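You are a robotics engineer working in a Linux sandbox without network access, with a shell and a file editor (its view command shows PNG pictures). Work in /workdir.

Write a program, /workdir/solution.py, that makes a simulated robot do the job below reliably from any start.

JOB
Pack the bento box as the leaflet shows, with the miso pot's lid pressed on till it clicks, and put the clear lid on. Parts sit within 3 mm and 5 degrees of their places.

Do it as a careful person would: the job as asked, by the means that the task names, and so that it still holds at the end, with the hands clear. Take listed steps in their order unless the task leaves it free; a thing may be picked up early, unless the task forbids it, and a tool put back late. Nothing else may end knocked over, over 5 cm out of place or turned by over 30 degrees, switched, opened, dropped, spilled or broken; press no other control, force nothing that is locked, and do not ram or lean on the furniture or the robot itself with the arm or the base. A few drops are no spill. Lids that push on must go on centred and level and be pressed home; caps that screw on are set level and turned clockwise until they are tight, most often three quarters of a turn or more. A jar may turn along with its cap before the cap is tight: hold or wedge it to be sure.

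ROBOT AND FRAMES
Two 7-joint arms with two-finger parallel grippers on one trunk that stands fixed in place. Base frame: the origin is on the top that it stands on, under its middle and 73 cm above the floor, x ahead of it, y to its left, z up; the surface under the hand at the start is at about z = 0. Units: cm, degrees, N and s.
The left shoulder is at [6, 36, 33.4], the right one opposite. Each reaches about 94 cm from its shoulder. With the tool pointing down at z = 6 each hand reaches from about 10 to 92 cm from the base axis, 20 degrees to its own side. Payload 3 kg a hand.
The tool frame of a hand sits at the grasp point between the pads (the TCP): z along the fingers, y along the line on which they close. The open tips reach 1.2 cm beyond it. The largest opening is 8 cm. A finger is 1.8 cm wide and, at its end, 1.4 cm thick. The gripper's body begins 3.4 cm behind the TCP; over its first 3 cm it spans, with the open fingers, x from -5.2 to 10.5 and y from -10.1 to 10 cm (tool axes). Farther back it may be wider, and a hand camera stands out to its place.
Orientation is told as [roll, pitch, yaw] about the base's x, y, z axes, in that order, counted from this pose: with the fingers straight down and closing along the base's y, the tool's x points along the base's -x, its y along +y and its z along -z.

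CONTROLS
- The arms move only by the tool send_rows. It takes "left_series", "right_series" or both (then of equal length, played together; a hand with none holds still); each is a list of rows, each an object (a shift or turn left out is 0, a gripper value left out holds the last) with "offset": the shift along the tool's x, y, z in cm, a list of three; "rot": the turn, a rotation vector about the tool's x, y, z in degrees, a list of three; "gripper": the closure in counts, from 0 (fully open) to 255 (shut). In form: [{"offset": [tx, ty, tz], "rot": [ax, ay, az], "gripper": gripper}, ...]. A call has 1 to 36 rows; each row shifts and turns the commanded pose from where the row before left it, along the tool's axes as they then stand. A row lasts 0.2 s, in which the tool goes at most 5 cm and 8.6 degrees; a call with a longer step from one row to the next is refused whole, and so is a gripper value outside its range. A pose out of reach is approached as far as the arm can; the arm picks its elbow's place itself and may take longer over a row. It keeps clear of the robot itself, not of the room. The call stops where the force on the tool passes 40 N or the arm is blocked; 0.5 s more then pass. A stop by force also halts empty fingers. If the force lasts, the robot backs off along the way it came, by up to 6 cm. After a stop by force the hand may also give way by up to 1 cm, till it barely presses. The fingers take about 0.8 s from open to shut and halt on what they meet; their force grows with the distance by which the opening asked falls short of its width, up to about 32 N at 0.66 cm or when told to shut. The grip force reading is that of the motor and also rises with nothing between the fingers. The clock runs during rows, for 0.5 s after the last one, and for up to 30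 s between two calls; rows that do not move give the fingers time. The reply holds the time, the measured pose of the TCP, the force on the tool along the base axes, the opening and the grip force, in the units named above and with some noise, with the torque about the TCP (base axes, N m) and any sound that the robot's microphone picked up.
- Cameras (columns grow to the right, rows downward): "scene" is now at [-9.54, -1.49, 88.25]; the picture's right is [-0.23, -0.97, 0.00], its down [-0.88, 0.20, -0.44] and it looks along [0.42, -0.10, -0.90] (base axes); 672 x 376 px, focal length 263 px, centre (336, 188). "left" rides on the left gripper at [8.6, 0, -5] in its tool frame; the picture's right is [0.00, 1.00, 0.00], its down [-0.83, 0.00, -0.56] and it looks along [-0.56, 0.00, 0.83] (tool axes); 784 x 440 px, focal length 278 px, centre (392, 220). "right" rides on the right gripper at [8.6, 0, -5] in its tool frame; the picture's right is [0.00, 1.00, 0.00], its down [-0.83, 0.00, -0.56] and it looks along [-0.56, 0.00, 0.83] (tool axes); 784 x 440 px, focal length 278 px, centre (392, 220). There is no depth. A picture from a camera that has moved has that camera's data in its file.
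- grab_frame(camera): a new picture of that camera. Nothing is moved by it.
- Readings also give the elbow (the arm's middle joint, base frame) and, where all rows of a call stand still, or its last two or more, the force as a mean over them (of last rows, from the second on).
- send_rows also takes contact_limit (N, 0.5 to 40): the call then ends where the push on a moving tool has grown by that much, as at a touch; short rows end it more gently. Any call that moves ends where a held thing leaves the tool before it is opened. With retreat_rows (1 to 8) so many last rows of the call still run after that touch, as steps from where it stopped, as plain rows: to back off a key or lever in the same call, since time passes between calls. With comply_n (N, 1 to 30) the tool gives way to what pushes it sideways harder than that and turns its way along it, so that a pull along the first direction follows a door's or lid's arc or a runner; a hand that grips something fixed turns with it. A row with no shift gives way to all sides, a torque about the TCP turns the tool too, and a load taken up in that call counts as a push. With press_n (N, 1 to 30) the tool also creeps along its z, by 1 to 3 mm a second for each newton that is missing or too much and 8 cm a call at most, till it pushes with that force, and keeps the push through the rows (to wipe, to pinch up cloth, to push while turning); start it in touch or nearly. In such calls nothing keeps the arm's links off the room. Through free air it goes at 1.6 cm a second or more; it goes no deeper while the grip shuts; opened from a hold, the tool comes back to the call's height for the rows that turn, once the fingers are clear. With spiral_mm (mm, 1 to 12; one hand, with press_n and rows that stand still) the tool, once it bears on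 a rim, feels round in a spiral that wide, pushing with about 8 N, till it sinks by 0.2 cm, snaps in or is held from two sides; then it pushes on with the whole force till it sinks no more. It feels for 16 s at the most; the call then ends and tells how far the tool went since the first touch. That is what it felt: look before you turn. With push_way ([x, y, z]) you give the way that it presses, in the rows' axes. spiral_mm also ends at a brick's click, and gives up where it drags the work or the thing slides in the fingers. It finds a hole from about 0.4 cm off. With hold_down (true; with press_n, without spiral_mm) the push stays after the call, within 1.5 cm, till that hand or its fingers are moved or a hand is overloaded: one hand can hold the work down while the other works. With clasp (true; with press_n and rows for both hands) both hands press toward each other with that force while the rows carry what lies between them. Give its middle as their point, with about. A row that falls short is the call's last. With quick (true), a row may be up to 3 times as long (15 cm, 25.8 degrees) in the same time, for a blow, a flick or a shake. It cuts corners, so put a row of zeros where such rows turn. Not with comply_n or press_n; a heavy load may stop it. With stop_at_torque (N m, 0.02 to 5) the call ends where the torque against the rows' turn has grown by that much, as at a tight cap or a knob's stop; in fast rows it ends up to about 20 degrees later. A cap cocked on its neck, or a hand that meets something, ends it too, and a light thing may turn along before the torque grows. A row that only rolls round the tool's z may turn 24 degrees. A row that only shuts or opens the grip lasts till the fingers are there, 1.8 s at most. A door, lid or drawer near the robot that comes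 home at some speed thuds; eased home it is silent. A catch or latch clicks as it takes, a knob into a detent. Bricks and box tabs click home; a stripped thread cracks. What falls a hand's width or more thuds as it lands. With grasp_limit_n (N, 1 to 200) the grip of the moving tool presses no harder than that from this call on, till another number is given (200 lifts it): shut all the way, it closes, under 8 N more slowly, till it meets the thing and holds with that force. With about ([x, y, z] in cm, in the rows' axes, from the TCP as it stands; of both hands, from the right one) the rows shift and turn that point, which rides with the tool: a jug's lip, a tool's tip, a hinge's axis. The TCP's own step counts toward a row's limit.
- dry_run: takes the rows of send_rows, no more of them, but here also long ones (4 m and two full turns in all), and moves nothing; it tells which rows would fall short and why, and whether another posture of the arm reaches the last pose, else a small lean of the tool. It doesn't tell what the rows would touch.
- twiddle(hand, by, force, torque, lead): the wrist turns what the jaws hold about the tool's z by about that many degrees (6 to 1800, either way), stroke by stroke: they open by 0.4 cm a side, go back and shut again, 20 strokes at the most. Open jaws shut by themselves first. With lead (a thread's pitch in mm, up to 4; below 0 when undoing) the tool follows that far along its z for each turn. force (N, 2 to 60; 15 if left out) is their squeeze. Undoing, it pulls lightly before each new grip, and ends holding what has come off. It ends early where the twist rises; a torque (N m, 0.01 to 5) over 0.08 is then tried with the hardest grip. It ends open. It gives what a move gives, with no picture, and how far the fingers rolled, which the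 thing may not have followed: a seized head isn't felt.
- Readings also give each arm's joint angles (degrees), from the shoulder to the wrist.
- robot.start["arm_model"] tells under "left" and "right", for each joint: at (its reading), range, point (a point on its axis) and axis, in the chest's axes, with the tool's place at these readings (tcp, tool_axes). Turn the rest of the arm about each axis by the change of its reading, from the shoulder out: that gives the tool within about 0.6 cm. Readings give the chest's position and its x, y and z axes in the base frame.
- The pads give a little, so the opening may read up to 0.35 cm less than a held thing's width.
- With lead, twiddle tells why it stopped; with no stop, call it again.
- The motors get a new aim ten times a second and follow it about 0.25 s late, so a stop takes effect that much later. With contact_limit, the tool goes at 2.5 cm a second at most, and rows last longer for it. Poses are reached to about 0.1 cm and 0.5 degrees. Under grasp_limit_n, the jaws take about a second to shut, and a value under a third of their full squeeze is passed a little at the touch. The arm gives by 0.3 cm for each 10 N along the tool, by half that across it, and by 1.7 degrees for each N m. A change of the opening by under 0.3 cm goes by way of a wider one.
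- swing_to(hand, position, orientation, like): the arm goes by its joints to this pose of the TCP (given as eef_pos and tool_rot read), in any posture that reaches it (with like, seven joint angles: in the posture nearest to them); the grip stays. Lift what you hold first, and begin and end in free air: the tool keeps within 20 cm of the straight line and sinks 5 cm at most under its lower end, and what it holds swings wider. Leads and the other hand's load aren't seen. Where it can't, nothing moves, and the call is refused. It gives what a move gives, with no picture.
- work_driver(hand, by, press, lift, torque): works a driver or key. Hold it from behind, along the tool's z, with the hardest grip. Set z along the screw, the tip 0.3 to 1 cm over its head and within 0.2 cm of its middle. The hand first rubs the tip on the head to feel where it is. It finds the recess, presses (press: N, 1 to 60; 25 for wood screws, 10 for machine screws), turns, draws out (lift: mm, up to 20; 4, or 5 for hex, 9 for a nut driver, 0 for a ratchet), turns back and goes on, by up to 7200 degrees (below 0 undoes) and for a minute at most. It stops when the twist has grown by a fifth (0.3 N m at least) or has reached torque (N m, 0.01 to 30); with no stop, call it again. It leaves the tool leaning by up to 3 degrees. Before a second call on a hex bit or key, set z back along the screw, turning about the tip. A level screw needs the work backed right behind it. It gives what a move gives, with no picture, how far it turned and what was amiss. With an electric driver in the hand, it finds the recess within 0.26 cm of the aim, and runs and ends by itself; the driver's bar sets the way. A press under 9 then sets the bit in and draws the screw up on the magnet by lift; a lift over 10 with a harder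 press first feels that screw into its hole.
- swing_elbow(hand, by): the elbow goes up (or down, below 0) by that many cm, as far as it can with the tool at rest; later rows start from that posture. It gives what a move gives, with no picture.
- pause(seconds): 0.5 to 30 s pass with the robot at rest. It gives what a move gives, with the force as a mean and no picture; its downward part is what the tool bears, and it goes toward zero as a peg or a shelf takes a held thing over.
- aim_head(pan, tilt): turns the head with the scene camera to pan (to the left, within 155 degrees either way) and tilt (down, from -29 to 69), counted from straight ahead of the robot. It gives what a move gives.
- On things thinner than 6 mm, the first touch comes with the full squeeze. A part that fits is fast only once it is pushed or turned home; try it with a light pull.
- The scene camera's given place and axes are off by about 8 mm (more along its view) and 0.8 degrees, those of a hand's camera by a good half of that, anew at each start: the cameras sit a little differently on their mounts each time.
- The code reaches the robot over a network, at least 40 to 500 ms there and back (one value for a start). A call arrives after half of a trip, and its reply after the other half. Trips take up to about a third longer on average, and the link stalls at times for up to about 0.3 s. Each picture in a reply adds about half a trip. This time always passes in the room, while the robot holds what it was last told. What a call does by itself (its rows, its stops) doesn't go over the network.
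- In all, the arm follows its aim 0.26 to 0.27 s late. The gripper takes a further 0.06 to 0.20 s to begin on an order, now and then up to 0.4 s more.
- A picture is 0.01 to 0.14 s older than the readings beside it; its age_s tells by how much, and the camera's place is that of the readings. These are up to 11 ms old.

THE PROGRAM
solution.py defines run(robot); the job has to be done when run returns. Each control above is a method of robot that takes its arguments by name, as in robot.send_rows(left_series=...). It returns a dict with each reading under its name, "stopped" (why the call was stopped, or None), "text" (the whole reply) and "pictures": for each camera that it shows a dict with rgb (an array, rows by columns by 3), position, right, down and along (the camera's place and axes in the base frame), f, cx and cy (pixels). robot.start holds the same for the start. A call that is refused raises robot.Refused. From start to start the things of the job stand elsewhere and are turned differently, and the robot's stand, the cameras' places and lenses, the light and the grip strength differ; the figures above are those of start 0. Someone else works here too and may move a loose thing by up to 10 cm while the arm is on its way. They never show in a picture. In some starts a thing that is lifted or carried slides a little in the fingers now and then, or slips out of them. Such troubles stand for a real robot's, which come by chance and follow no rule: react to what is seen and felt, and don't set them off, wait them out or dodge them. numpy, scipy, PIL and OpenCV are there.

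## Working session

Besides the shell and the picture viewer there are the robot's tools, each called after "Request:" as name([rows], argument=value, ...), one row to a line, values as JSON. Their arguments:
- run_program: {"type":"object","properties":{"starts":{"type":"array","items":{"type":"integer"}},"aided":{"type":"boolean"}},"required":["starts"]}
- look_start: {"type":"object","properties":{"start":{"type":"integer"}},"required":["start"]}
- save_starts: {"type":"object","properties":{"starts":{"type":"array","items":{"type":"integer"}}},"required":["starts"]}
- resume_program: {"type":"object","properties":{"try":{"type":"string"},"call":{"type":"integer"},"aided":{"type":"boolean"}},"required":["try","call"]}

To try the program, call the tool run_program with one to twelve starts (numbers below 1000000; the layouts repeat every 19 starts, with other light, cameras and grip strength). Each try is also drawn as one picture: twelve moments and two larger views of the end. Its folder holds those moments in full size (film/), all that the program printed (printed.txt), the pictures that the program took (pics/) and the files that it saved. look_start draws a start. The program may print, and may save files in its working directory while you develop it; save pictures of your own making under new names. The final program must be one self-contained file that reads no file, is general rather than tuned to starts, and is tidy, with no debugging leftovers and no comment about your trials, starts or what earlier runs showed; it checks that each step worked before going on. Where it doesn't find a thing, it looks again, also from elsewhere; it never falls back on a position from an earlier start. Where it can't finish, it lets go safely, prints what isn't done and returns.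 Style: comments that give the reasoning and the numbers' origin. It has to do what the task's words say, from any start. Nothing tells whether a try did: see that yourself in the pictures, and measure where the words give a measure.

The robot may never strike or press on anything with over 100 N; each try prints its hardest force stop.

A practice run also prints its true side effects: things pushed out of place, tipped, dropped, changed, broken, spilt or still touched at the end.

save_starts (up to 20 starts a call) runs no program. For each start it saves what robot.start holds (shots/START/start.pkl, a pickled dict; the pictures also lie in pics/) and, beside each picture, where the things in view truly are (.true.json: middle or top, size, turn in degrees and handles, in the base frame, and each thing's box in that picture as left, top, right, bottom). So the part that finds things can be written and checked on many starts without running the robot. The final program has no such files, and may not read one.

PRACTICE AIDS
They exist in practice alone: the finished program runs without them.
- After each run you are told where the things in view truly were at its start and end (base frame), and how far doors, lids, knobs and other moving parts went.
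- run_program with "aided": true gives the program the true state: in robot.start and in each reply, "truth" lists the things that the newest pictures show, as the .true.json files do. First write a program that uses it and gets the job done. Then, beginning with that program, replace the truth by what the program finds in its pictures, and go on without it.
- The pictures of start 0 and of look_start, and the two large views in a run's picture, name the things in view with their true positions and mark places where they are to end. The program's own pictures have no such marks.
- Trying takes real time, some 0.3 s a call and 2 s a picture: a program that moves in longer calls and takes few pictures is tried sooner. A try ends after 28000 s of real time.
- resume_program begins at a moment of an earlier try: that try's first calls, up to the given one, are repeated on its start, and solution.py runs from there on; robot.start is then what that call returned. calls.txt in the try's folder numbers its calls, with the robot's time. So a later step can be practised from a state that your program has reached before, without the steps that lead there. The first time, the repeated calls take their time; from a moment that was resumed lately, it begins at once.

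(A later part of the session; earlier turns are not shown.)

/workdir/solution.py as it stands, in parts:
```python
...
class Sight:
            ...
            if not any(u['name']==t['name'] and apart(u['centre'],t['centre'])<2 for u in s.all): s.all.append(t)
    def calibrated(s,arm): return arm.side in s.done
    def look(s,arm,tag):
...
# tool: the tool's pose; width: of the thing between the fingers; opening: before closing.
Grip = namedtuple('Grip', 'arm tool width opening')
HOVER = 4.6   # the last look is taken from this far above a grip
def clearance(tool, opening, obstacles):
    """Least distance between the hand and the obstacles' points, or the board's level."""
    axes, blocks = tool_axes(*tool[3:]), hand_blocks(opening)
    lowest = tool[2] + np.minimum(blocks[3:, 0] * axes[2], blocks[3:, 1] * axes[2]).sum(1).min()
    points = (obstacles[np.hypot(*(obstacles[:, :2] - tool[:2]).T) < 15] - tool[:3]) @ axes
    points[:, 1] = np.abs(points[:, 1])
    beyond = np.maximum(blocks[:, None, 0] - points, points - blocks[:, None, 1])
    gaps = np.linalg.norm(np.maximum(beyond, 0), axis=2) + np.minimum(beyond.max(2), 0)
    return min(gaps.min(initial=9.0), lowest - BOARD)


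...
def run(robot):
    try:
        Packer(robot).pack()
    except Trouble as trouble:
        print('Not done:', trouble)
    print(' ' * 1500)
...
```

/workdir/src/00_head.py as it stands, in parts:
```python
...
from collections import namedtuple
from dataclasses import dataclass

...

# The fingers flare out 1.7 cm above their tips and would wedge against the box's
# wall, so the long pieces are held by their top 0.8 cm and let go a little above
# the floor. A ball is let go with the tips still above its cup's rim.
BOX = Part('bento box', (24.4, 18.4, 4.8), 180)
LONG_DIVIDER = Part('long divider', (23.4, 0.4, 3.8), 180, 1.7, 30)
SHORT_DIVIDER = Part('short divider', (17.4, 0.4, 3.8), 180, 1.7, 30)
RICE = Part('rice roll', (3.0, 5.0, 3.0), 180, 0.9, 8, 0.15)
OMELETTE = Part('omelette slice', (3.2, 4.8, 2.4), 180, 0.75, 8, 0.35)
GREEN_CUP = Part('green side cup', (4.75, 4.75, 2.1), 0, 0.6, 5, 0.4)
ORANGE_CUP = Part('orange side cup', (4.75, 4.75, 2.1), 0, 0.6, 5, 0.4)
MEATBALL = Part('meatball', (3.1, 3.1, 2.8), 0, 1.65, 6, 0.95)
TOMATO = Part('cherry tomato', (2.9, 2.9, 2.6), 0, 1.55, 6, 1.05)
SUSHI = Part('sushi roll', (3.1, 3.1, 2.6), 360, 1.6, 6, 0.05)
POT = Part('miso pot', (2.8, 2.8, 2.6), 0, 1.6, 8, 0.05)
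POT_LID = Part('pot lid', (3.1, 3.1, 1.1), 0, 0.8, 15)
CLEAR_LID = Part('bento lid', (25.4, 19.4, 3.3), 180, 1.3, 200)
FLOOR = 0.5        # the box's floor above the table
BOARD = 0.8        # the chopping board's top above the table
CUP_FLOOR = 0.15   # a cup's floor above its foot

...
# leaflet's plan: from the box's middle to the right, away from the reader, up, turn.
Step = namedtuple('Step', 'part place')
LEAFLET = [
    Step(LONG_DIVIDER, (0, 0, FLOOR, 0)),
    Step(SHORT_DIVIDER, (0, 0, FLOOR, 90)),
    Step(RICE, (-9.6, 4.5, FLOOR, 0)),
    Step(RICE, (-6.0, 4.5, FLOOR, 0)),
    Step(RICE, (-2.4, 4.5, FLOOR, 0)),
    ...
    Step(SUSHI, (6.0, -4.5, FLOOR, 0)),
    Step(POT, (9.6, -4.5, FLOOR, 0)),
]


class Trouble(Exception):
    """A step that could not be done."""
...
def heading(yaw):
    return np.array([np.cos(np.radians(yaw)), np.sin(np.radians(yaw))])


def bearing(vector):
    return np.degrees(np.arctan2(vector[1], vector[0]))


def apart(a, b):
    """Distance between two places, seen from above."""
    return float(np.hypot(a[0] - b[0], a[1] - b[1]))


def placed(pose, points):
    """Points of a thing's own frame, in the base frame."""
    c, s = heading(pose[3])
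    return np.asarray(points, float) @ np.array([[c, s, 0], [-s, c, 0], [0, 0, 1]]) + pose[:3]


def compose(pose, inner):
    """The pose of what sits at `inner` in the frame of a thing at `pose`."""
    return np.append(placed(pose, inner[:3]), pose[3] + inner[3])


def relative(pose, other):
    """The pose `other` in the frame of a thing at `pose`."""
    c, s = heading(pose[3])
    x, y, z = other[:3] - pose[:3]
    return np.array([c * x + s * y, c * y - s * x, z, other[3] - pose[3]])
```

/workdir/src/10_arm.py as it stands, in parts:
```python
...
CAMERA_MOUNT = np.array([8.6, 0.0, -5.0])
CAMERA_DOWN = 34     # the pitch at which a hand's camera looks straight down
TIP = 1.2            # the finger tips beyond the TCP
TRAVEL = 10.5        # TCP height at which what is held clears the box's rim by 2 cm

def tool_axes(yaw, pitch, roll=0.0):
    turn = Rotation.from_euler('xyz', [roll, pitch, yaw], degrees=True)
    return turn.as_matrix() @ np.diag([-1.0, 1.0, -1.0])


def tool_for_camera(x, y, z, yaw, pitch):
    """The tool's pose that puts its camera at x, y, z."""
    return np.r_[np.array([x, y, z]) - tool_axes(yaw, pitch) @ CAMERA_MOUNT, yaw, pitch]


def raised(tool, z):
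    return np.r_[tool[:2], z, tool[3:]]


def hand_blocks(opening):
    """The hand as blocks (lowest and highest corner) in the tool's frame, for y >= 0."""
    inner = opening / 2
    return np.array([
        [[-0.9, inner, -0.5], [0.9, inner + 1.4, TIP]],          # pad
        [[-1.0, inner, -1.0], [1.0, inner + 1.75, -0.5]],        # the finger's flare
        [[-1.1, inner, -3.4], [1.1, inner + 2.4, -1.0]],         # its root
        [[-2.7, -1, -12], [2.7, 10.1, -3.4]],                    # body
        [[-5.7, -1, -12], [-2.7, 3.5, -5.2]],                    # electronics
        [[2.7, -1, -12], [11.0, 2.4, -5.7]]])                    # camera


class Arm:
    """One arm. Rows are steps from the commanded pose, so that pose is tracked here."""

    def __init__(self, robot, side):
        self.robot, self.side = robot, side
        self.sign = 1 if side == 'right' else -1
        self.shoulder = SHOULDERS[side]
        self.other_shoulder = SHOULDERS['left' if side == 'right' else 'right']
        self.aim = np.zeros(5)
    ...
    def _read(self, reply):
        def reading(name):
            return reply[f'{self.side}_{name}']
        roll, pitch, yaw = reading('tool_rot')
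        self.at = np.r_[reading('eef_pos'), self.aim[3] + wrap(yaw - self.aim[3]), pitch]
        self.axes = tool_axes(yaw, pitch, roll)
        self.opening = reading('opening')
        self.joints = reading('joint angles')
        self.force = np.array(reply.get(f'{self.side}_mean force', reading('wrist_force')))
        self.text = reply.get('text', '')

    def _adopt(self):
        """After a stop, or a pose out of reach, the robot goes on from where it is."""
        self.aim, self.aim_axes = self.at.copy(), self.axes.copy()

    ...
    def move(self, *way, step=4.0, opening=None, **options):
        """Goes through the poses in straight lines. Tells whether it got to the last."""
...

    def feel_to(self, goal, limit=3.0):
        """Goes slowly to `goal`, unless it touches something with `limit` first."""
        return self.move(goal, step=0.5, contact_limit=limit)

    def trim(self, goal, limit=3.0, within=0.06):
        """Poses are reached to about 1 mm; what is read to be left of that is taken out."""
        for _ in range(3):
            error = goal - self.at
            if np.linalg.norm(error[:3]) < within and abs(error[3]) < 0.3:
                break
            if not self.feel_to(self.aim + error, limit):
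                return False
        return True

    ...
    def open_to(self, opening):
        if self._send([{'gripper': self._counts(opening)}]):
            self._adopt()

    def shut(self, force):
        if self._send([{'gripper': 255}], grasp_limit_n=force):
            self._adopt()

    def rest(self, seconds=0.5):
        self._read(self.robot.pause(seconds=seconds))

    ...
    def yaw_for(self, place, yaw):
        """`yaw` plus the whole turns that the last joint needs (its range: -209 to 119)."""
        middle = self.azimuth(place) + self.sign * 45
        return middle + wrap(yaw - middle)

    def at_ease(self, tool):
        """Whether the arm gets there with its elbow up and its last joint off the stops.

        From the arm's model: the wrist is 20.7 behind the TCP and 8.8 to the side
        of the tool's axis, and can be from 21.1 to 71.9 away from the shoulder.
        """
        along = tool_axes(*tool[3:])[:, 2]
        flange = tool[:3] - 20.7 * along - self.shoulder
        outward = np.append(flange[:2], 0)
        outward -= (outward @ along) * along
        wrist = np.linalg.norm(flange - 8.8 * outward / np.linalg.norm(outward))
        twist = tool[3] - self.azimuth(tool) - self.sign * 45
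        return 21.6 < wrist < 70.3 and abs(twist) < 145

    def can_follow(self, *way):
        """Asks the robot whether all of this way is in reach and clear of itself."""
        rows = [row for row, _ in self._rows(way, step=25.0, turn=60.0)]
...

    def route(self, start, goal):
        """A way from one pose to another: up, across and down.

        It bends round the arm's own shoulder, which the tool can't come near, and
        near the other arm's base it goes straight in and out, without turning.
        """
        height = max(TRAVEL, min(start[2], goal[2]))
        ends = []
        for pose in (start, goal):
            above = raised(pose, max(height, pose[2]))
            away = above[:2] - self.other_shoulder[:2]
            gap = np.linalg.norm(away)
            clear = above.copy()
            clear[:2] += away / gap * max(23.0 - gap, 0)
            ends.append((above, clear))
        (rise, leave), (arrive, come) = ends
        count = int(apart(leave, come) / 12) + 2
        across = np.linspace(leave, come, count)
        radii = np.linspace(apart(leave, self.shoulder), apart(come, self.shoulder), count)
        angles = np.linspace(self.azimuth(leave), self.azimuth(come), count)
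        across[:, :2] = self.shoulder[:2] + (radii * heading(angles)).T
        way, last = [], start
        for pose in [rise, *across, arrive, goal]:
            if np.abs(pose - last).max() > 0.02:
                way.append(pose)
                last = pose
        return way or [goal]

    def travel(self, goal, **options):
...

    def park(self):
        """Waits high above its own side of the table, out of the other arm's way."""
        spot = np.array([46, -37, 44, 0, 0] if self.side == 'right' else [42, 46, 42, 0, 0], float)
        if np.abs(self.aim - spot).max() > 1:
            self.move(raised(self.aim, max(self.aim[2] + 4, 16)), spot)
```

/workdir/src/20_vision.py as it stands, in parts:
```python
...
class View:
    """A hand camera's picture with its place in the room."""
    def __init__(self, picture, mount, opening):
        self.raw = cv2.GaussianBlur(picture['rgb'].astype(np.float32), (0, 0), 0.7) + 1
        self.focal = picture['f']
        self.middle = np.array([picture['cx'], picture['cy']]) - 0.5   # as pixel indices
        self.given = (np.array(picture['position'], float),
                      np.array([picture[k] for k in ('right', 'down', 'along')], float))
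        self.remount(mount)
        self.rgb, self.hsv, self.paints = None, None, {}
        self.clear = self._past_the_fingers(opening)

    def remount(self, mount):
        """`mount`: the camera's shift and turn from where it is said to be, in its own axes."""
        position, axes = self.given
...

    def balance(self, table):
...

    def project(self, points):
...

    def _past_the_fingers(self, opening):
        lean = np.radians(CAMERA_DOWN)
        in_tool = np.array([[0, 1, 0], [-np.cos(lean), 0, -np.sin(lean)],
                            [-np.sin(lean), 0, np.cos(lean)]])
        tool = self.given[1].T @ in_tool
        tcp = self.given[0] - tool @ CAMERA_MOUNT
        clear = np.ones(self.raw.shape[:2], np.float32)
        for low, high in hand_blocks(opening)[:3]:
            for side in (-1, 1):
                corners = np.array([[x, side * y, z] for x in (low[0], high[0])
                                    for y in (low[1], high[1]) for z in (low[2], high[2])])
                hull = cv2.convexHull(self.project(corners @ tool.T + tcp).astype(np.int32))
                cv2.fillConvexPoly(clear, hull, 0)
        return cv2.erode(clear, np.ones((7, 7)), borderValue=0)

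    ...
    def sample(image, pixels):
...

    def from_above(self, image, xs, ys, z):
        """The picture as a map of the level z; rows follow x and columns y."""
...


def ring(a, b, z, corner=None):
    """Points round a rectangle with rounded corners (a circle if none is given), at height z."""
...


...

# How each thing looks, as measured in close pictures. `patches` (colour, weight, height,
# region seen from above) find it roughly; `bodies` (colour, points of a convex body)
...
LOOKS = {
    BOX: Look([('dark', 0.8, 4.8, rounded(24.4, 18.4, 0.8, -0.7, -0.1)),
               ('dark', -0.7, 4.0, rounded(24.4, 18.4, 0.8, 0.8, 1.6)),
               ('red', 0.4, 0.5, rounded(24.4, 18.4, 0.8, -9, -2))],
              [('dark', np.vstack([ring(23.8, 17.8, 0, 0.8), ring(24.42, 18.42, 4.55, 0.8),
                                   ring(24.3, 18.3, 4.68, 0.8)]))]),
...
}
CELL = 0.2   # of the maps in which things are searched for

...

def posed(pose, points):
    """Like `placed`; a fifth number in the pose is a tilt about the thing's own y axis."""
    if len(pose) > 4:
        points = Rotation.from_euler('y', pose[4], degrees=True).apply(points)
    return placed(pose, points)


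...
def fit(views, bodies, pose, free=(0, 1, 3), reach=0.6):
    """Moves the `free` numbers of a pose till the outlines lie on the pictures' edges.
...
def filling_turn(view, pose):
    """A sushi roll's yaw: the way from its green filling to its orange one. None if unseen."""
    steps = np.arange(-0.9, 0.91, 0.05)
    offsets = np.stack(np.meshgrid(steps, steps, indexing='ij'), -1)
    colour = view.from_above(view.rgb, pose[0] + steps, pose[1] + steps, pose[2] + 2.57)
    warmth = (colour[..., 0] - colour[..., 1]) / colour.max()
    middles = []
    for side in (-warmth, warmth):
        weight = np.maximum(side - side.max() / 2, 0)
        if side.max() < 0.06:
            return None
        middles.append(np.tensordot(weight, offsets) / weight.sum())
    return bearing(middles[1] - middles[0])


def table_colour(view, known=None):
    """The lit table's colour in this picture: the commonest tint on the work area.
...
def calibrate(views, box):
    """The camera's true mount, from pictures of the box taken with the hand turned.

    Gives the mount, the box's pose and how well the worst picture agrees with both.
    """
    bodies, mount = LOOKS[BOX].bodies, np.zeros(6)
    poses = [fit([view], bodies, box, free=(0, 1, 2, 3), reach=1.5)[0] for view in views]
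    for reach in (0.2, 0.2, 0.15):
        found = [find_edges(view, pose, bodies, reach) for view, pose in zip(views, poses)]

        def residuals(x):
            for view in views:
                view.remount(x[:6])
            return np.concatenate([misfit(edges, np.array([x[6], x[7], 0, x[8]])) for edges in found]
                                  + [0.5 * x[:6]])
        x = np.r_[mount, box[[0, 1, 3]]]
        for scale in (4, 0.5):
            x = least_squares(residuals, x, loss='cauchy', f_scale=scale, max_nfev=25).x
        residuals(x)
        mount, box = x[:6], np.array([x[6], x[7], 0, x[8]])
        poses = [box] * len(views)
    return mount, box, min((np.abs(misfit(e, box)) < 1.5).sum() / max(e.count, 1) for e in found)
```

View /workdir/view/a.png

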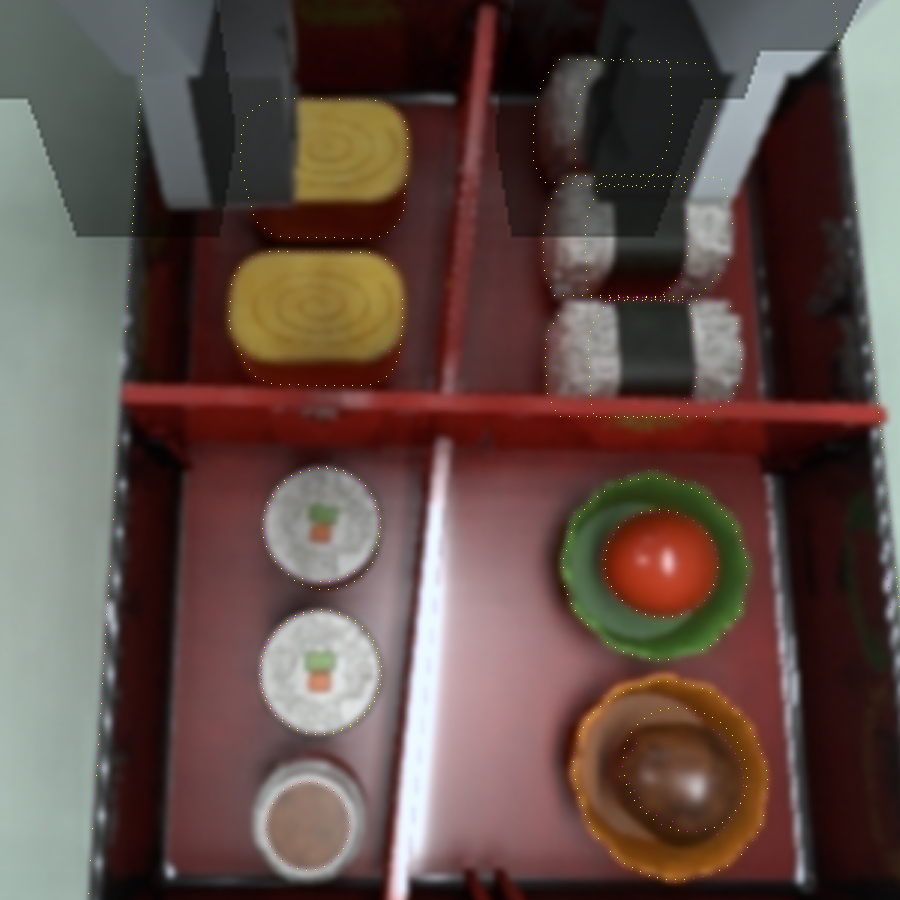

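```bash
cd /workdir && python3 - <<'E'
s=open('src/00_head.py').read()
s=s.replace("CUP_FLOOR = 0.15 ","CUP_FLOOR = 0.4  ").replace("0, 1.65, 6, 0.95)","0, 1.65, 6, 0.7)").replace("0, 1.55, 6, 1.05)","0, 1.55, 6, 0.8)")
s=s.replace("BOARD = 0.8 ","RIM = 4.8          # and its rim\nRACK = 1.0         # the dividers' foot in their rack\nBOARD = 0.8 ")
s=s.replace("    Step(POT, (9.6, -4.5, FLOOR, 0)),\n","    Step(POT, (9.6, -4.5, FLOOR, 0)),\n    Step(POT_LID, (9.6, -4.5, FLOOR + 1.8, 0)),\n    Step(CLEAR_LID, (0, 0, 3.9, 0)),\n")
s=s.replace("Step = namedtuple('Step', 'part place')\nLEAFLET = [","LEAFLET = [").replace("    Step(","    (")
s=s.replace("180, 1.7, 30)","180, 1.7, 200)")
s=s.replace("\n\n# The fingers flare","\n\n@dataclass(eq=False)\nclass Thing:\n    part: Part\n    pose: np.ndarray\n    place: np.ndarray = None   # in the box's frame, once it has been packed\n\n\n# The fingers flare")
open('src/00_head.py','w').write(s)

s=open('src/10_arm.py').read()
s=s.replace("TRAVEL = 10.5        # TCP height at which what is held clears the box's rim by 2 cm","TRAVEL = 8.5         # TCP height at which the finger tips clear the box's rim by 2.5 cm")
a=s.index("def hand_blocks");b=s.index("class Arm:")
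s=s[:a]+'''def hand_blocks(opening):
    """The hand as blocks (lowest and highest corner) in the tool's frame, for y >= 0.

    The first three are the body, the electronics and the camera; the others make
    a finger, which is 1.4 thick and from 1.9 above its tip flares by 0.7 for each cm.
    """
    blocks = [[[-2.7, -1, -12], [2.7, 10.1, -3.4]],
              [[-5.7, -1, -12], [-2.7, 3.5, -5.2]],
              [[2.7, -1, -12], [11.0, 2.4, -5.7]]]
    for flare in (0, 0.15, 0.3, 0.45, 0.6, 0.75, 0.9, 1.2):
        lowest = TIP - (1.85 + flare / 0.7 if flare else 0)
        blocks.append([[-0.9, opening / 2, -3.4], [0.9, opening / 2 + 1.38 + flare, lowest]])
    return np.array(blocks)


'''+s[b:]
s=s.replace('''    def route(self, start, goal):''','''    def route(self, start, goal, height=TRAVEL):''').replace("        height = max(TRAVEL, min(start[2], goal[2]))\n","        height = max(height, min(start[2], goal[2]))\n")
s=s.replace('''        """Goes slowly to `goal`, unless it touches something with `limit` first."""
        return self.move(goal, step=0.5, contact_limit=limit)
''','''        """Goes slowly to `goal`, unless it touches something with `limit` first.

        The step is reckoned from where the tool is read to be, not from its aim.
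        """
        return self.move(self.aim + goal - self.at, step=step, contact_limit=limit)
''').replace("def feel_to(self, goal, limit=3.0):","def feel_to(self, goal, limit=3.0, step=0.5):").replace("self.feel_to(self.aim + error, limit)","self.feel_to(goal, limit)")
s=s.replace("if np.linalg.norm(error[:3]) < within and abs(error[3]) < 0.3:","if np.hypot(*error[:2]) < within and abs(error[2]) < 0.1 and abs(error[3]) < 4 * within:")
s=s.replace("    def at_ease(self, tool):\n        \"\"\"Whether the arm gets there with its elbow up and its last joint off the stops.","    def ease(self, tool):\n        \"\"\"How far (cm) a pose lies within what the arm reaches with its elbow up.")
s=s.replace("        return 21.6 < wrist < 70.3 and abs(twist) < 145","        return min(wrist - 21.3, 70.5 - wrist, (150 - abs(twist)) / 10)")
s=s.replace("    def park(self):",'''    def lift_elbow(self):
        """Near its shoulder the arm lets its elbow sink outward, where it could meet a wall.

        This brings it back into the upright plane through shoulder and hand; the two
        links are 32.66 and 39.28 long. The hand has to be empty.
        """
        if abs(self.joints[2]) < 40:
            return
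        self.move(raised(self.aim, max(self.aim[2], 16)))
        radius = max(apart(self.aim, self.shoulder), 36)
        azimuth = self.azimuth(self.aim)
        pose = np.r_[self.shoulder[:2] + radius * heading(azimuth), 22, self.aim[3], 0]
        out, up = radius - 8.8, pose[2] - 12.7
        span = min(np.hypot(out, up), 70)
        elbow = 206.8 - np.degrees(np.arccos((32.66**2 + 39.28**2 - span**2) / (2 * 32.66 * 39.28)))
        upper = bearing([up, out]) - 14.6 - np.degrees(
            np.arccos((32.66**2 + span**2 - 39.28**2) / (2 * 32.66 * span)))
        like = [self.sign * azimuth, upper, 0, elbow, 0, 180 - upper - elbow,
                self.sign * (azimuth - pose[3])]
        try:
            self._read(self.robot.swing_to(hand=self.side, position=pose[:3].tolist(),
                                           orientation=[0, 0, float(wrap(pose[3]))],
                                           like=[float(angle) for angle in like]))
        except self.robot.Refused:
            return
        self.aim, self.aim_axes = pose, tool_axes(*pose[3:])
        if np.abs(self.at - pose).max() > 1:
            self._adopt()

    def park(self):''')
s=s.replace("        self.text = reply.get('text', '')","        self.torque = np.array(reading('torque'))\n        self.text = reply.get('text', '')")
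open('src/10_arm.py','w').write(s)

s=open('src/20_vision.py').read()
a=s.index("        for low, high in hand_blocks(opening)[:3]:");b=s.index("        return cv2.erode(clear")
s=s[:a]+'''        # Each finger as two convex pieces, given by their sections (inner y, outer y, z).
        for piece in (((0, 1.4, TIP), (0, 1.4, -0.6)), ((0, 1.4, -0.6), (1.5, 4.0, -4.5))):
            for side in (-1, 1):
                corners = np.array([[x, side * (opening / 2 + y), z] for *ys, z in piece
                                    for y in ys for x in (-1.0, 1.0)])
                hull = cv2.convexHull(self.project(corners @ tool.T + tcp).astype(np.int32))
                cv2.fillConvexPoly(clear, hull, 0)
'''+s[b:]
s=s.replace('''        tool = self.given[1].T @ in_tool
        tcp = self.given[0] - tool @ CAMERA_MOUNT''','''        tool = self.given[1].T @ in_tool
        tcp = self.given[0] - tool @ CAMERA_MOUNT''')
s=s.replace("        self.remount(mount)\n        self.rgb, self.hsv, self.paints = None, None, {}\n        self.clear = self._past_the_fingers(opening)\n","        self.opening = opening\n        self.rgb, self.hsv, self.paints = None, None, {}\n        self.remount(mount)\n        self.mask_fingers()\n")
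s=s.replace("    def _past_the_fingers(self, opening):\n","    def mask_fingers(self):\n        \"\"\"Sets `clear`, which is 1 where the fingers don't hide the room.\"\"\"\n").replace("side * (opening / 2 + y)","side * (self.opening / 2 + y)").replace("        return cv2.erode(clear","        self.clear = cv2.erode(clear")
a=s.index("CELL = 0.2");b=s.index("def posed(")
s=s[:a]+'''

def likeness(view, part, pose):
    """How well the colours at a pose agree with the part's patches: about 1 at best."""
    reach = max(part.size[:2]) / 2 + 2.6
    x, y = np.mgrid[-reach:reach:0.17, -reach:reach:0.17]
    score = 0.0
    for paint, weight, z, inside in LOOKS[part].patches:
        within = inside(x, y)
        pixels = view.project(placed(pose, np.c_[x[within], y[within], np.full(within.sum(), z)]))
        seen = view.sample(view.clear, pixels[None])
        score += weight * (view.sample(view.paint(paint), pixels[None]) * seen).sum() / max(seen.sum(), 0.3 * seen.size)
    return score


def matches(view, part, middle, radius, foot):
    """Rough poses of `part` within `radius` of a place, the likeliest first."""
    large = part.size[0] > 10
    cell = 0.3 if large else 0.2
    half = int((np.hypot(*part.size[:2]) / 2 + 2.2) / cell)
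    steps = np.arange(-int(radius / cell) - half, int(radius / cell) + half + 1) * cell
    dx, dy = np.mgrid[-half:half + 1, -half:half + 1] * cell
    patches = LOOKS[part].patches
    maps = [view.from_above(view.paint(paint) * view.clear, middle[0] + steps, middle[1] + steps, foot + z)
            for paint, _, z, _ in patches]
    best = np.full((len(steps), len(steps)), -9.0, np.float32)
    best_yaw = np.zeros_like(best)
    for yaw in np.arange(-180, 0, 3 if large else 10) if part.period == 180 else [-90]:
        c, s = heading(yaw)
        score = 0
        for image, (_, weight, _, inside) in zip(maps, patches):
            kernel = inside(c * dx + s * dy, c * dy - s * dx).astype(np.float32)
            score = score + cv2.filter2D(image, -1, kernel * (weight / max(kernel.sum(), 1)))
        best_yaw[score > best] = yaw
        best = np.maximum(best, score)
    best[np.hypot(*np.meshgrid(steps, steps)) > radius] = -9
    found = []
    while len(found) < 8 and best.max() > 0.3:
        i, j = np.unravel_index(best.argmax(), best.shape)
        found.append(np.array([middle[0] + steps[i], middle[1] + steps[j], foot, best_yaw[i, j]]))
        cv2.circle(best, (int(j), int(i)), int(2.2 / cell), -9, -1)
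    return found


'''+s[b:]
s=s.replace("        if side.max() < 0.06:","        if not side.max() > 0.06:").replace("/ colour.max()","/ (colour.max() + 1e-6)")
s=s.replace("        mount, box = x[:6], np.array([x[6], x[7], 0, x[8]])\n        poses = [box] * len(views)\n","        mount, box = x[:6], np.array([x[6], x[7], 0, x[8]])\n        poses = [box] * len(views)\n    for view in views:\n        view.mask_fingers()\n")
open('src/20_vision.py','w').write(s)
E
cat > src/30_job.py <<'E'
# ------------------------------------------------------------------ gripping

# tool: the tool's pose; width: of the thing between the fingers; opening: before closing.
Grip = namedtuple('Grip', 'arm tool width opening')
HOVER = 4.6   # the last look is taken from this far above a grip
DIVIDERS = (LONG_DIVIDER, SHORT_DIVIDER)


def clearance(tool, opening, obstacles):
    """Least distance between the hand and the obstacles' points, or the board's level."""
    axes, blocks = tool_axes(*tool[3:]), hand_blocks(opening)
    lowest = tool[2] + np.minimum(blocks[:3, 0] * axes[2], blocks[:3, 1] * axes[2]).sum(1).min()
    points = (obstacles[np.hypot(*(obstacles[:, :2] - tool[:2]).T) < 15] - tool[:3]) @ axes
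    points[:, 1] = np.abs(points[:, 1])
    beyond = np.maximum(blocks[:, None, 0] - points, points - blocks[:, None, 1])
    gaps = np.linalg.norm(np.maximum(beyond, 0), axis=2) + np.minimum(beyond.max(2), 0)
    return min(gaps.min(initial=9.0), lowest - BOARD)


def base_gap(arm, tool):
    """How far the hand's body is from the axis of the other arm's base; it needs about 10 cm."""
    corners = np.array([[x, side * high[1], high[2]] for low, high in hand_blocks(0)[:3]
                        for x in (low[0], high[0]) for side in np.linspace(-1, 1, 5)])
    points = corners @ tool_axes(*tool[3:]).T + tool[:3]
    return np.hypot(*(points[:, :2] - arm.other_shoulder[:2]).T).min()


def wall_points(part, pose, inset=0.0):
    """Points all over a thing's sides."""
    a, b, height = np.array(part.size) - [2 * inset, 2 * inset, 0]
    if part is CLEAR_LID:
        height = 1.3
    if part.period == 180:
        corners = np.array([[a, b], [-a, b], [-a, -b], [a, -b], [a, b]]) / 2
        edge = np.vstack([np.linspace(p, q, int(apart(p, q) / 0.6) + 2)
                          for p, q in zip(corners, corners[1:])])
    else:
        edge = heading(np.arange(0, 360, 15)).T * a / 2
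    return placed(pose, np.vstack([np.c_[edge, np.full(len(edge), z)] for z in np.arange(height, 0, -1.0)]))


def covers(part, pose, point, margin=0.0):
    """Whether a point lies within a thing's outline, seen from above."""
    x, y = relative(pose, np.r_[point[:2], 0, 0])[:2]
    if part.period != 180:
        return np.hypot(x, y) < part.size[0] / 2 + margin
    return abs(x) < part.size[0] / 2 + margin and abs(y) < part.size[1] / 2 + margin


def tool_to_put(goal, held, like):
    """The tool's pose, near `like`, that brings a thing held at `held` (in its frame) to `goal`."""
    tool = np.append(compose(goal, relative(held, np.zeros(4))), like[4])
    tool[3] = like[3] + wrap(tool[3] - like[3])
    return tool


# ------------------------------------------------------------------ the table

# Places from which the hand's camera looks down to search the table; the first
# three take in all of it, the others look past what the fingers may have hidden.
STATIONS = [(38, -5, 40), (40, -33, 34), (31, 20, 34),
            (46, 8, 34), (38, 28, 30), (46, -18, 32), (28, -32, 32), (22, 8, 30), (48, -40, 36)]
# Things that are easily told go first; a doubtful one can't then be taken to lie on them.
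SEARCH_ORDER = (CLEAR_LID, POT_LID, GREEN_CUP, ORANGE_CUP, OMELETTE, SUSHI, RICE, POT,
                LONG_DIVIDER, SHORT_DIVIDER, TOMATO, MEATBALL)
SURE = 0.4    # likeness times the outline's support, above which a thing counts as seen


class Table:
    """What is where, as seen by the hands' cameras."""

    def __init__(self, robot):
        self.robot = robot
        self.arms = {side: Arm(robot, side) for side in ('right', 'left')}
        self.mounts, self.colours = {}, {}
        self.arm = None      # the one at work; the other waits out of its way
        self.box = None
        self.things = []

    def look(self):
        side = self.arm.side
        picture = self.robot.grab_frame(camera=side)['pictures'][side]
        view = View(picture, self.mounts.get(side, np.zeros(6)), self.arm.opening)
        self.colours[side] = table_colour(view, self.colours.get(side))
        if self.colours[side] is None:
            raise Trouble('the table is not to be seen')
        view.balance(self.colours[side])
        return view

    def look_from(self, x, y, z, yaw=0.0, pitch=CAMERA_DOWN):
        """Looks with the camera there, or as near to that as the arm gets with ease."""
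        arm = self.arm
        tool = tool_for_camera(x, y, z, yaw, pitch)
        tool[3] = arm.yaw_for(tool, yaw)
        outward = heading(arm.azimuth(tool)) * (1 if apart(tool, arm.shoulder) < 50 else -1)
        for _ in range(30):
            if arm.ease(tool) > 1.5 and base_gap(arm, tool) > 12:
                break
            tool[:2] += outward if arm.ease(tool) <= 1.5 else heading(bearing(tool[:2] - arm.other_shoulder[:2]))
        arm.travel(tool, opening=8)
        return self.look()

    def look_down_on(self, place, z=22.0):
        """Looks straight down on a place, with as little turning of the hand as will do."""
        arm = self.arm

        def awkwardness(option):
            tool = tool_for_camera(*place[:2], z, *option)
            return (abs(option[0] - arm.aim[3]) + 60 * max(0, 3 - arm.ease(tool))
                    + 60 * max(0, 12 - base_gap(arm, tool)) + 20 * max(0, tool[0] - 48))
        yaws = [arm.aim[3], 0.0, 45.0 * arm.sign, 90.0 * arm.sign, 135.0 * arm.sign]
        return self.look_from(*place[:2], z, *min(((yaw, 24.0) for yaw in yaws), key=awkwardness))

    def use(self, arm):
        if arm is self.arm:
            return
        for other in self.arms.values():
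            if other is not arm:
                other.park()
        self.arm = arm
        if self.box is None:
            # The hand starts above the leaflet, which stands 26 cm high.
            arm.move(raised(arm.aim, max(arm.aim[2], 34)))
        elif arm.side not in self.mounts:
            self.calibrate()

    def calibrate(self):
        """Finds how the camera really sits on the hand: it may be off by up to 1 cm.

        Shifted views tell the camera's turn, turned views its shift.
        """
        s = self.arm.sign
        for _ in range(3):
            views = [self.look_from(self.box[0] + dx, self.box[1] + dy, *rest) for dx, dy, *rest in (
                (3, 14 * s, 27), (3, -14 * s, 27), (-6, 0, 20, 0, 0),
                (0, -11 * s, 19, 90 * s, 0), (9, 0, 20, 180 * s, 0))]
            mount, box, agreement = calibrate(views, self.box)
            note('calibrated', self.arm.side, mount, box, agreement)  # DEV
            if agreement > 0.45:
                self.mounts[self.arm.side], self.box = mount, box
                return
            # The pictures disagree if the box was moved between them.
            self.find_box()
        raise Trouble('the box does not keep still enough to set the camera by')

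    def foot_height(self, view, part, pose):
        """What a thing stands on: the box's floor, the rack, the board or the table."""
        if part in (BOX, CLEAR_LID):
            return 0.0
        if covers(BOX, self.box, pose):
            return FLOOR
        if part in DIVIDERS:
            return RACK
        around = view.project(pose[:3] * [1, 1, 0] + ring(*np.add(part.size[:2], 1.6), BOARD))[None]
        board, table = (view.sample(view.paint(paint), around).sum() for paint in ('board', 'table'))
        return BOARD if board > table else 0.0

    @staticmethod
    def measure(view, part, pose, reach=0.6):
        """Fits a thing that is near `pose`. Gives its pose, and how sure it is to be there."""
        pose, support = fit([view], LOOKS[part].bodies, pose,
                            (0, 1, 3) if part.period == 180 else (0, 1), reach)
        if part is SUSHI:
            turn = filling_turn(view, pose)
            if turn is None:
                return pose, 0.0
            pose[3] += wrap(turn - pose[3])
        return pose, support * min(likeness(view, part, pose), 1)

    def candidates(self, view, part, middle, radius):
        """(sureness, pose) of all that looks like `part` near a place, the surest first."""
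        level = {BOX: 0, CLEAR_LID: 0, LONG_DIVIDER: RACK, SHORT_DIVIDER: RACK}.get(part, BOARD / 2)
        found = []
        for pose in matches(view, part, middle, radius, level):
            foot = self.foot_height(view, part, pose)
            ray = pose[:3] + [0, 0, part.size[2] * 0.7] - view.position
            pose[:3] += ray * (foot - level) / ray[2]
            pose, sureness = self.measure(view, part, pose)
            found.append((sureness, pose))
        return sorted(found, key=lambda entry: -entry[0])

    def taken(self, part, pose, but=None):
        """Whether this place is known to hold another thing."""
        return any(covers(thing.part, thing.pose, pose, 0.5) or covers(part, pose, thing.pose)
                   for thing in self.things if thing is not but)

    def find_box(self):
        for station in STATIONS:
            view = self.look_from(*station)
            for sureness, pose in self.candidates(view, BOX, view.position, 22)[:1]:
                if sureness > 0.6:
                    self.set_box(pose)
                    return
        raise Trouble('the box is not to be found')

    def set_box(self, pose):
        """The box is the same both ways round; its x axis is taken to point to the right."""
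        pose[3] = -90 + wrap(pose[3] + 90, 180)
        for thing in self.things:
            if thing.place is not None:
                thing.pose = compose(pose, relative(self.box, thing.pose))
        self.box = pose

    def survey(self):
        self.use(self.arms['right'])
        self.find_box()
        self.calibrate()
        wanted = [part for part, _ in LEAFLET]
        views = [self.look_from(*station) for station in STATIONS[:2]]
        for station in STATIONS[2:]:
            views.append(self.look_from(*station))
            for part in SEARCH_ORDER:
                found = [entry for view in views if part in wanted
                         for entry in self.candidates(view, part, view.position, 0.75 * view.position[2])]
                for sureness, pose in sorted(found, key=lambda entry: -entry[0]):
                    if (part in wanted and sureness > SURE and not self.taken(part, pose)
                            and not covers(BOX, self.box, pose, 1.0)):
                        self.things.append(Thing(part, pose))
                        wanted.remove(part)
                        note('found', part.name, pose, sureness, DEV.error(part, pose))  # DEV
            if not wanted:
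                return
            views = []
        raise Trouble('not found: ' + ', '.join(part.name for part in wanted))

    def see_box(self, view):
        """Measures the box again. Tells whether the picture showed it well."""
        pose, support = fit([view], LOOKS[BOX].bodies, self.box, reach=0.5)
        if support < 0.6:
            for sureness, found in self.candidates(view, BOX, self.box, 13)[:1]:
                pose, support = found, sureness
        note('   box', pose - self.box, support, DEV.error(BOX, pose))  # DEV
        if support >= 0.6:
            self.set_box(pose)
        return support >= 0.6

    def see(self, view, thing, radius=13.0):
        """Measures a thing again, where it was or else near by. Tells whether it was seen."""
        part = thing.part
        pose, sureness = self.measure(view, part, thing.pose)
        if sureness < SURE + 0.15 and radius:
            others = [entry for entry in self.candidates(view, part, thing.pose, radius)
                      if not self.taken(part, entry[1], thing)]
            if others and others[0][0] > sureness + 0.1:
                sureness, pose = others[0]
        note('   see', part.name, pose, '%.2f' % sureness, DEV.error(part, pose))  # DEV
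        if sureness > SURE:
            pose[3] = thing.pose[3] + (wrap(pose[3] - thing.pose[3], part.period) if part.period else 0)
            thing.pose = pose
        return sureness > SURE

    def find(self, thing):
        """Looks for a thing that is not where it was: from above that place, then all over."""
        view = self.look_down_on(thing.pose, 27)
        self.see_box(view)
        if self.see(view, thing, 20):
            return
        for station in STATIONS:
            view = self.look_from(*station)
            thing.pose[:2] = view.position[:2]
            if self.see(view, thing, 0.75 * view.position[2]):
                return
        raise Trouble(f'the {thing.part.name} is not to be found')

    def obstacles(self, but):
        return np.vstack([wall_points(BOX, self.box), wall_points(BOX, self.box, 0.4)]
                         + [wall_points(thing.part, thing.pose) for thing in self.things if thing is not but])

    def free_spots(self, thing):
        """Poses on the board or table, with room all round, where a thing can be set down."""
        view = self.look_from(32, 18, 30, self.arm.sign * 45.0)
        xs, ys = np.arange(12, 48, 0.25), np.arange(-30, 40, 0.25)
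        spots = []
        for paint, z in (('board', BOARD), ('table', 0.0)):
            bare = cv2.blur(view.from_above(view.paint(paint) * view.clear, xs, ys, z), (3, 3)) > 0.5
            room = cv2.distanceTransform(np.pad(bare, 1).astype(np.uint8), cv2.DIST_L2, 5)[1:-1, 1:-1] * 0.25
            spots += [np.array([xs[i], ys[j], z, self.box[3]])
                      for i, j in np.argwhere(room[::6, ::6] > 3.6) * 6]
        return spots


# ------------------------------------------------------------------ the job

class Packer(Table):

    def grips(self, arm, thing, pitches):
        """Ways for this arm to grip a thing from above, clear of all else."""
        part, pose = thing.part, thing.pose
        obstacles = self.obstacles(thing)
        tight = covers(BOX, self.box, pose)
        if part is CLEAR_LID:
            turns = {turn: (6.0, 1.2)[turn % 180 == 0] for turn in (0, 90, 180, 270)}
        elif part.period == 180:
            turns = {turn: part.size[turn % 180 == 0] for turn in (0, 90, 180, 270)}
        else:
            turns = {turn: part.size[1] for turn in range(0, 360, 15)}
        # In the box there may be room only for a shallower, narrower grip.
        sizes = [(bite, spare) for bite in np.arange(part.bite, 0.24, -0.15)[:9 if tight else 1]
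                 for spare in ((2.0,) if part is CLEAR_LID else (1.4, 0.8, 0.45))]
        for pitch, (turn, width) in product(pitches, turns.items()):
            for bite, spare in sizes if width < 7 else []:
                height = part.size[2] - bite + TIP * np.cos(np.radians(pitch))
                tool = np.append(compose(pose, np.array([0, 0, height, turn])), pitch)
                tool[:2] += heading(tool[3]) * 0.8 * np.sin(np.radians(pitch))
                tool[3] = arm.yaw_for(tool, tool[3])
                if min(arm.ease(tool), arm.ease(raised(tool, TRAVEL + 1)), base_gap(arm, tool) - 9.5) < 0:
                    break
                if clearance(tool, width + spare, obstacles) > (0.02 if tight else 0.15):
                    yield Grip(arm, tool, width, width + spare)
                    break

    def puts(self, grip, thing, goal):
        """Poses of the tool that set the thing at `goal`, the fingers closing across the box."""
        part, held = thing.part, relative(grip.tool[:4], thing.pose)
        if part.period == 0:
            yaws = [goal[3] + held[3], goal[3] + held[3] + 180]
        elif part is CLEAR_LID or part in DIVIDERS or abs(wrap(held[3], 180)) < 1:
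            yaws = [goal[3], goal[3] + 180][:360 // part.period]
        else:
            yaws = []
        if part is OMELETTE and yaws:
            yaws = [thing.pose[3] + wrap(goal[3] - thing.pose[3], 180)]
        for yaw in yaws:
            tool = tool_to_put(np.append(goal[:3], yaw), held, grip.tool)
            tool[3] = grip.arm.yaw_for(tool, tool[3])
            yield tool

    def effort(self, grip, put):
        """How awkward a grip and its put are; infinite if out of reach."""
        arm, tool = grip.arm, grip.tool
        ease = min(arm.ease(pose) for pose in (tool, put, raised(put, max(put[2], TRAVEL + 1))))
        if ease < 0:
            return np.inf
        cost = (60 * (arm.side == 'left') + 2 * abs(tool[4]) - 30 * (grip.opening - grip.width)
                + 60 * max(0, 2 - ease) + 30 * max(0, 11.5 - base_gap(arm, tool))
                + 0.2 * abs(put[3] - tool[3]) + 0.2 * abs(put[3] - 90 * arm.sign))
        # Beyond the box stands the leaflet: there the hand's long side is kept
        # parallel to it, and the camera toward the robot.
        if tool[0] > self.box[0] + 10 and abs(tool[1] - self.box[1]) < 24 and tool[2] < 3:
            cost += 1.5 * abs(wrap(tool[3]))
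        return cost

    def choose(self, options):
        """The easiest of the (grip, put) options that the robot confirms to be in reach."""
        ranked = sorted(((self.effort(*option), k) for k, option in enumerate(options)))
        for cost, k in ranked[:20]:
            grip, put = options[k]
            if cost < np.inf:
                arm = grip.arm
                self.use(arm)
                if arm.can_follow(*arm.route(arm.aim, grip.tool), *arm.route(grip.tool, put)):
                    return grip, put
                note('   no', arm.side, grip.tool, put, base_gap(arm, grip.tool))  # DEV
        return None

    def plan(self, thing, goal):
        """A grip, where to bring it, and whether that is the goal or a stop on the way."""
        part = thing.part
        pitches = (0, 15, 25, 33, 40) if part is CLEAR_LID else (0,)
        choice = self.choose([(grip, put) for arm in self.arms.values()
                              for grip in self.grips(arm, thing, pitches)
                              for put in self.puts(grip, thing, goal)])
        if choice:
            return *choice, True
        # No upright hand gets both ends. It is fetched with a leaning one, and set
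        # down, square to the box, at a spot that both hands reach upright.
        spots = sorted(self.free_spots(thing), key=lambda spot: apart(spot, thing.pose) + 3 * sum(
            max(0, 3 - arm.ease(np.r_[spot[:2], TRAVEL + 1, 90 * arm.sign, 0])) * 10 for arm in self.arms.values()))
        obstacles, options = self.obstacles(thing), []
        for arm in self.arms.values():
            for grip in self.grips(arm, thing, (0, -10, -18, -25, -31, 15, 30, 40)):
                held = relative(grip.tool[:4], thing.pose)
                for spot in spots[:12:3]:
                    put = tool_to_put(spot if part.period else np.append(spot[:3], thing.pose[3]), held, grip.tool)
                    put[3] = arm.yaw_for(put, put[3])
                    if clearance(put, grip.opening, obstacles) > 0.3:
                        options.append((grip, put))
                        break
        choice = self.choose(options)
        if not choice:
            raise Trouble(f'the {part.name} is out of reach')
        return *choice, False

    def take(self, thing, grip):
        """Grips a thing. Gives its pose in the tool's frame, or None if it has to be planned anew."""
        arm, part, before = self.arm, thing.part, thing.pose.copy()
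        large = part.size[0] > 10
        if large:
            # Its ends are seen only from higher up.
            if not self.see(self.look_from(thing.pose[0] + 2, thing.pose[1], 24), thing):
                self.find(thing)
            if apart(thing.pose, before) > 1.0:
                return None
        tool = tool_to_put(thing.pose, relative(grip.tool[:4], before), grip.tool)
        arm.travel(raised(tool, max(tool[2] + HOVER, 7.2)), opening=grip.opening)
        view = self.look()
        if large:
            pose, support = fit([view], LOOKS[part].bodies, thing.pose, reach=0.3)
            note('   hover', relative(thing.pose, pose), support)  # DEV
            if support < 0.3 or abs(relative(thing.pose, pose)[1]) > 0.3:
                self.find(thing)
                return None
        else:
            if not self.see(view, thing):
                self.find(thing)
                return None
            if apart(thing.pose, before) > 0.7 or abs(thing.pose[3] - before[3]) > 10:
                return None
            tool = tool_to_put(thing.pose, relative(grip.tool[:4], before), grip.tool)
        if not (arm.feel_to(raised(tool, tool[2] + part.bite + 0.5))
                and arm.trim(raised(tool, tool[2] + part.bite + 0.5), within=0.15) and arm.feel_to(tool)):
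            note('   TOUCH', arm.at - tool, DEV.extra(arm))  # DEV
            arm.move(raised(arm.aim, TRAVEL))
            self.find(thing)
            return None
        arm.shut(part.force)
        note('   shut', arm.at - tool, arm.opening, DEV.mark(self, 'grip'))  # DEV
        if not -0.45 < arm.opening - grip.width < 0.25 or arm.opening < 0.15:
            arm.open_to(grip.opening)
            arm.move(raised(arm.aim, TRAVEL))
            self.find(thing)
            return None
        # The fingers have centred and squared it; along them it is where it was seen.
        held = relative(arm.at[:4], thing.pose)
        held[1] = 0
        if part.period == 180:
            held[3] -= wrap(held[3], 90)
        return held

    def bring(self, thing, place):
        """One attempt to bring a thing to its place in the box. Tells whether it was put there."""
        part = thing.part
        grip, put, direct = self.plan(thing, compose(self.box, place))
        note('BRING', part.name, thing.pose, grip.arm.side, grip.tool, '%.2f' % grip.opening, 'put', put, direct, self.arm.joints[2])  # DEV
        planned = relative(self.box, compose(put[:4], relative(grip.tool[:4], thing.pose)))
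        held = self.take(thing, grip)
        if held is None:
            return False
        arm, thing.place = self.arm, None
        height = max(TRAVEL, RIM + 1.5 - held[2])
        way = arm.route(arm.aim, raised(tool_to_put(compose(self.box, planned), held, put), height), height)
        arrived = arm.move(*way, step=3.0)
        if arm.opening < grip.width - 0.6 or 'left the tool' in arm.text:
            note('   LOST', arm.at, arm.opening, DEV.extra(arm))  # DEV
            thing.pose[:2] = arm.at[:2]
            self.find(thing)
            return False
        view = self.look()
        note('   carried', arrived, arm.opening, DEV.slide(arm, part, held))  # DEV
        if direct:
            pose, support = fit([view], LOOKS[BOX].bodies, self.box, reach=0.4)
            note('   box at carry', pose - self.box, support, DEV.error(BOX, pose))  # DEV
            if support < 0.5 or apart(pose, self.box) > 0.2 or abs(pose[3] - self.box[3]) > 0.6:
                above = tool_for_camera(*self.box[:2] + heading(arm.aim[3]) * -4, 26, arm.aim[3], 15)
                arm.travel(above)
                self.see_box(self.look())
                arm.travel(raised(tool_to_put(compose(self.box, planned), held, put), height))
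        goal = compose(self.box, planned)
        tool = tool_to_put(goal, held, put)
        if not direct:
            self.set_down(tool, 0.05, grip)
        elif part in DIVIDERS:
            self.slot_in(thing, tool, held, grip)
        elif part is POT_LID:
            self.cap(view, thing, tool, held, grip)
        elif part is CLEAR_LID:
            self.cover(thing, tool, held, grip)
        else:
            self.set_down(tool, part.drop, grip)
        thing.pose = goal
        return direct

    def set_down(self, tool, drop, grip):
        arm = self.arm
        tool = raised(tool, tool[2] + drop)
        near = raised(tool, tool[2] + 0.5)
        down = arm.feel_to(near) and arm.trim(near, within=0.07) and arm.feel_to(tool, step=0.25)
        note('   down', down, arm.at - tool, DEV.extra(arm))  # DEV
        arm.open_to(arm.opening + (0.45 if grip.width > 4 else 0.8))
        arm.move(raised(arm.aim, TRAVEL), step=2.0)

    def slot_in(self, thing, tool, held, grip):
        arm = self.arm
        foot = tool[2] - FLOOR
        arm.feel_to(raised(tool, foot + RIM + 0.4))
        arm.trim(raised(tool, foot + RIM + 0.4), within=0.035)
        arm.rest()
        note('   above', arm.at - tool, arm.force, arm.torque, DEV.mark(self, 'slot'))  # DEV
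        for z in (4.55, 4.3, 4.05, 3.8, 3.3):
            arm.move(raised(arm.aim, foot + z), step=0.2)
            arm.rest()
            note('   probe', z, arm.at - tool, arm.force, arm.torque)  # DEV
        lowest = tool[2] if thing.part is LONG_DIVIDER else FLOOR + 3.8 + TIP + 0.15
        down = arm.feel_to(raised(tool, lowest), 4)
        note('   down', down, arm.at - tool, DEV.extra(arm))  # DEV
        arm.open_to(1.2)
        arm.move(raised(arm.aim, 8), step=2.0)
        arm.shut(200)
        down = arm.feel_to(raised(tool, FLOOR + 3.8 + TIP - 0.5), 4, 0.3)
        note('   pressed', down, arm.at[2] - TIP, DEV.extra(arm))  # DEV
        arm.move(raised(arm.aim, TRAVEL), step=2.0)

    def cap(self, view, thing, tool, held, grip):
        arm = self.arm
        pot = next(other for other in self.things if other.part is POT)
        self.see(view, pot, 0)
        tool = tool_to_put(np.r_[pot.pose[:2], FLOOR + 2.6, tool[3] + held[3]], held, tool)
        arm.feel_to(raised(tool, tool[2] + 0.4))
        arm.trim(raised(tool, tool[2] + 0.4), within=0.04)
        note('   above', arm.at - tool, DEV.mark(self, 'cap'))  # DEV
        for z in (0, -0.2, -0.4, -0.6, -0.8, -1.0, -1.2, -1.4):
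            arm.move(raised(arm.aim, tool[2] + z), step=0.2)
            text = DEV.extra(arm)
            arm.rest()
            note('   probe', z, arm.at - tool, arm.force, arm.torque, arm.opening, text, DEV.extra(arm))  # DEV
            if arm.force[2] > 22:
                break
        note(DEV.mark(self, 'capped'))  # DEV
        arm.open_to(arm.opening + 0.8)
        arm.move(raised(arm.aim, TRAVEL), step=2.0)
        arm.shut(200)
        for limit in (3, 25):
            down = arm.feel_to(raised(tool, 3.5), limit, 0.3)
            note('   pressed', down, arm.at[2] - TIP, DEV.extra(arm))  # DEV
        arm.move(raised(arm.aim, TRAVEL), step=2.0)

    def cover(self, thing, tool, held, grip):
        arm = self.arm
        foot = -held[2]
        arm.feel_to(raised(tool, foot + RIM + 0.5))
        arm.trim(raised(tool, foot + RIM + 0.5), within=0.05)
        note('   above', arm.at - tool, DEV.mark(self, 'cover'))  # DEV
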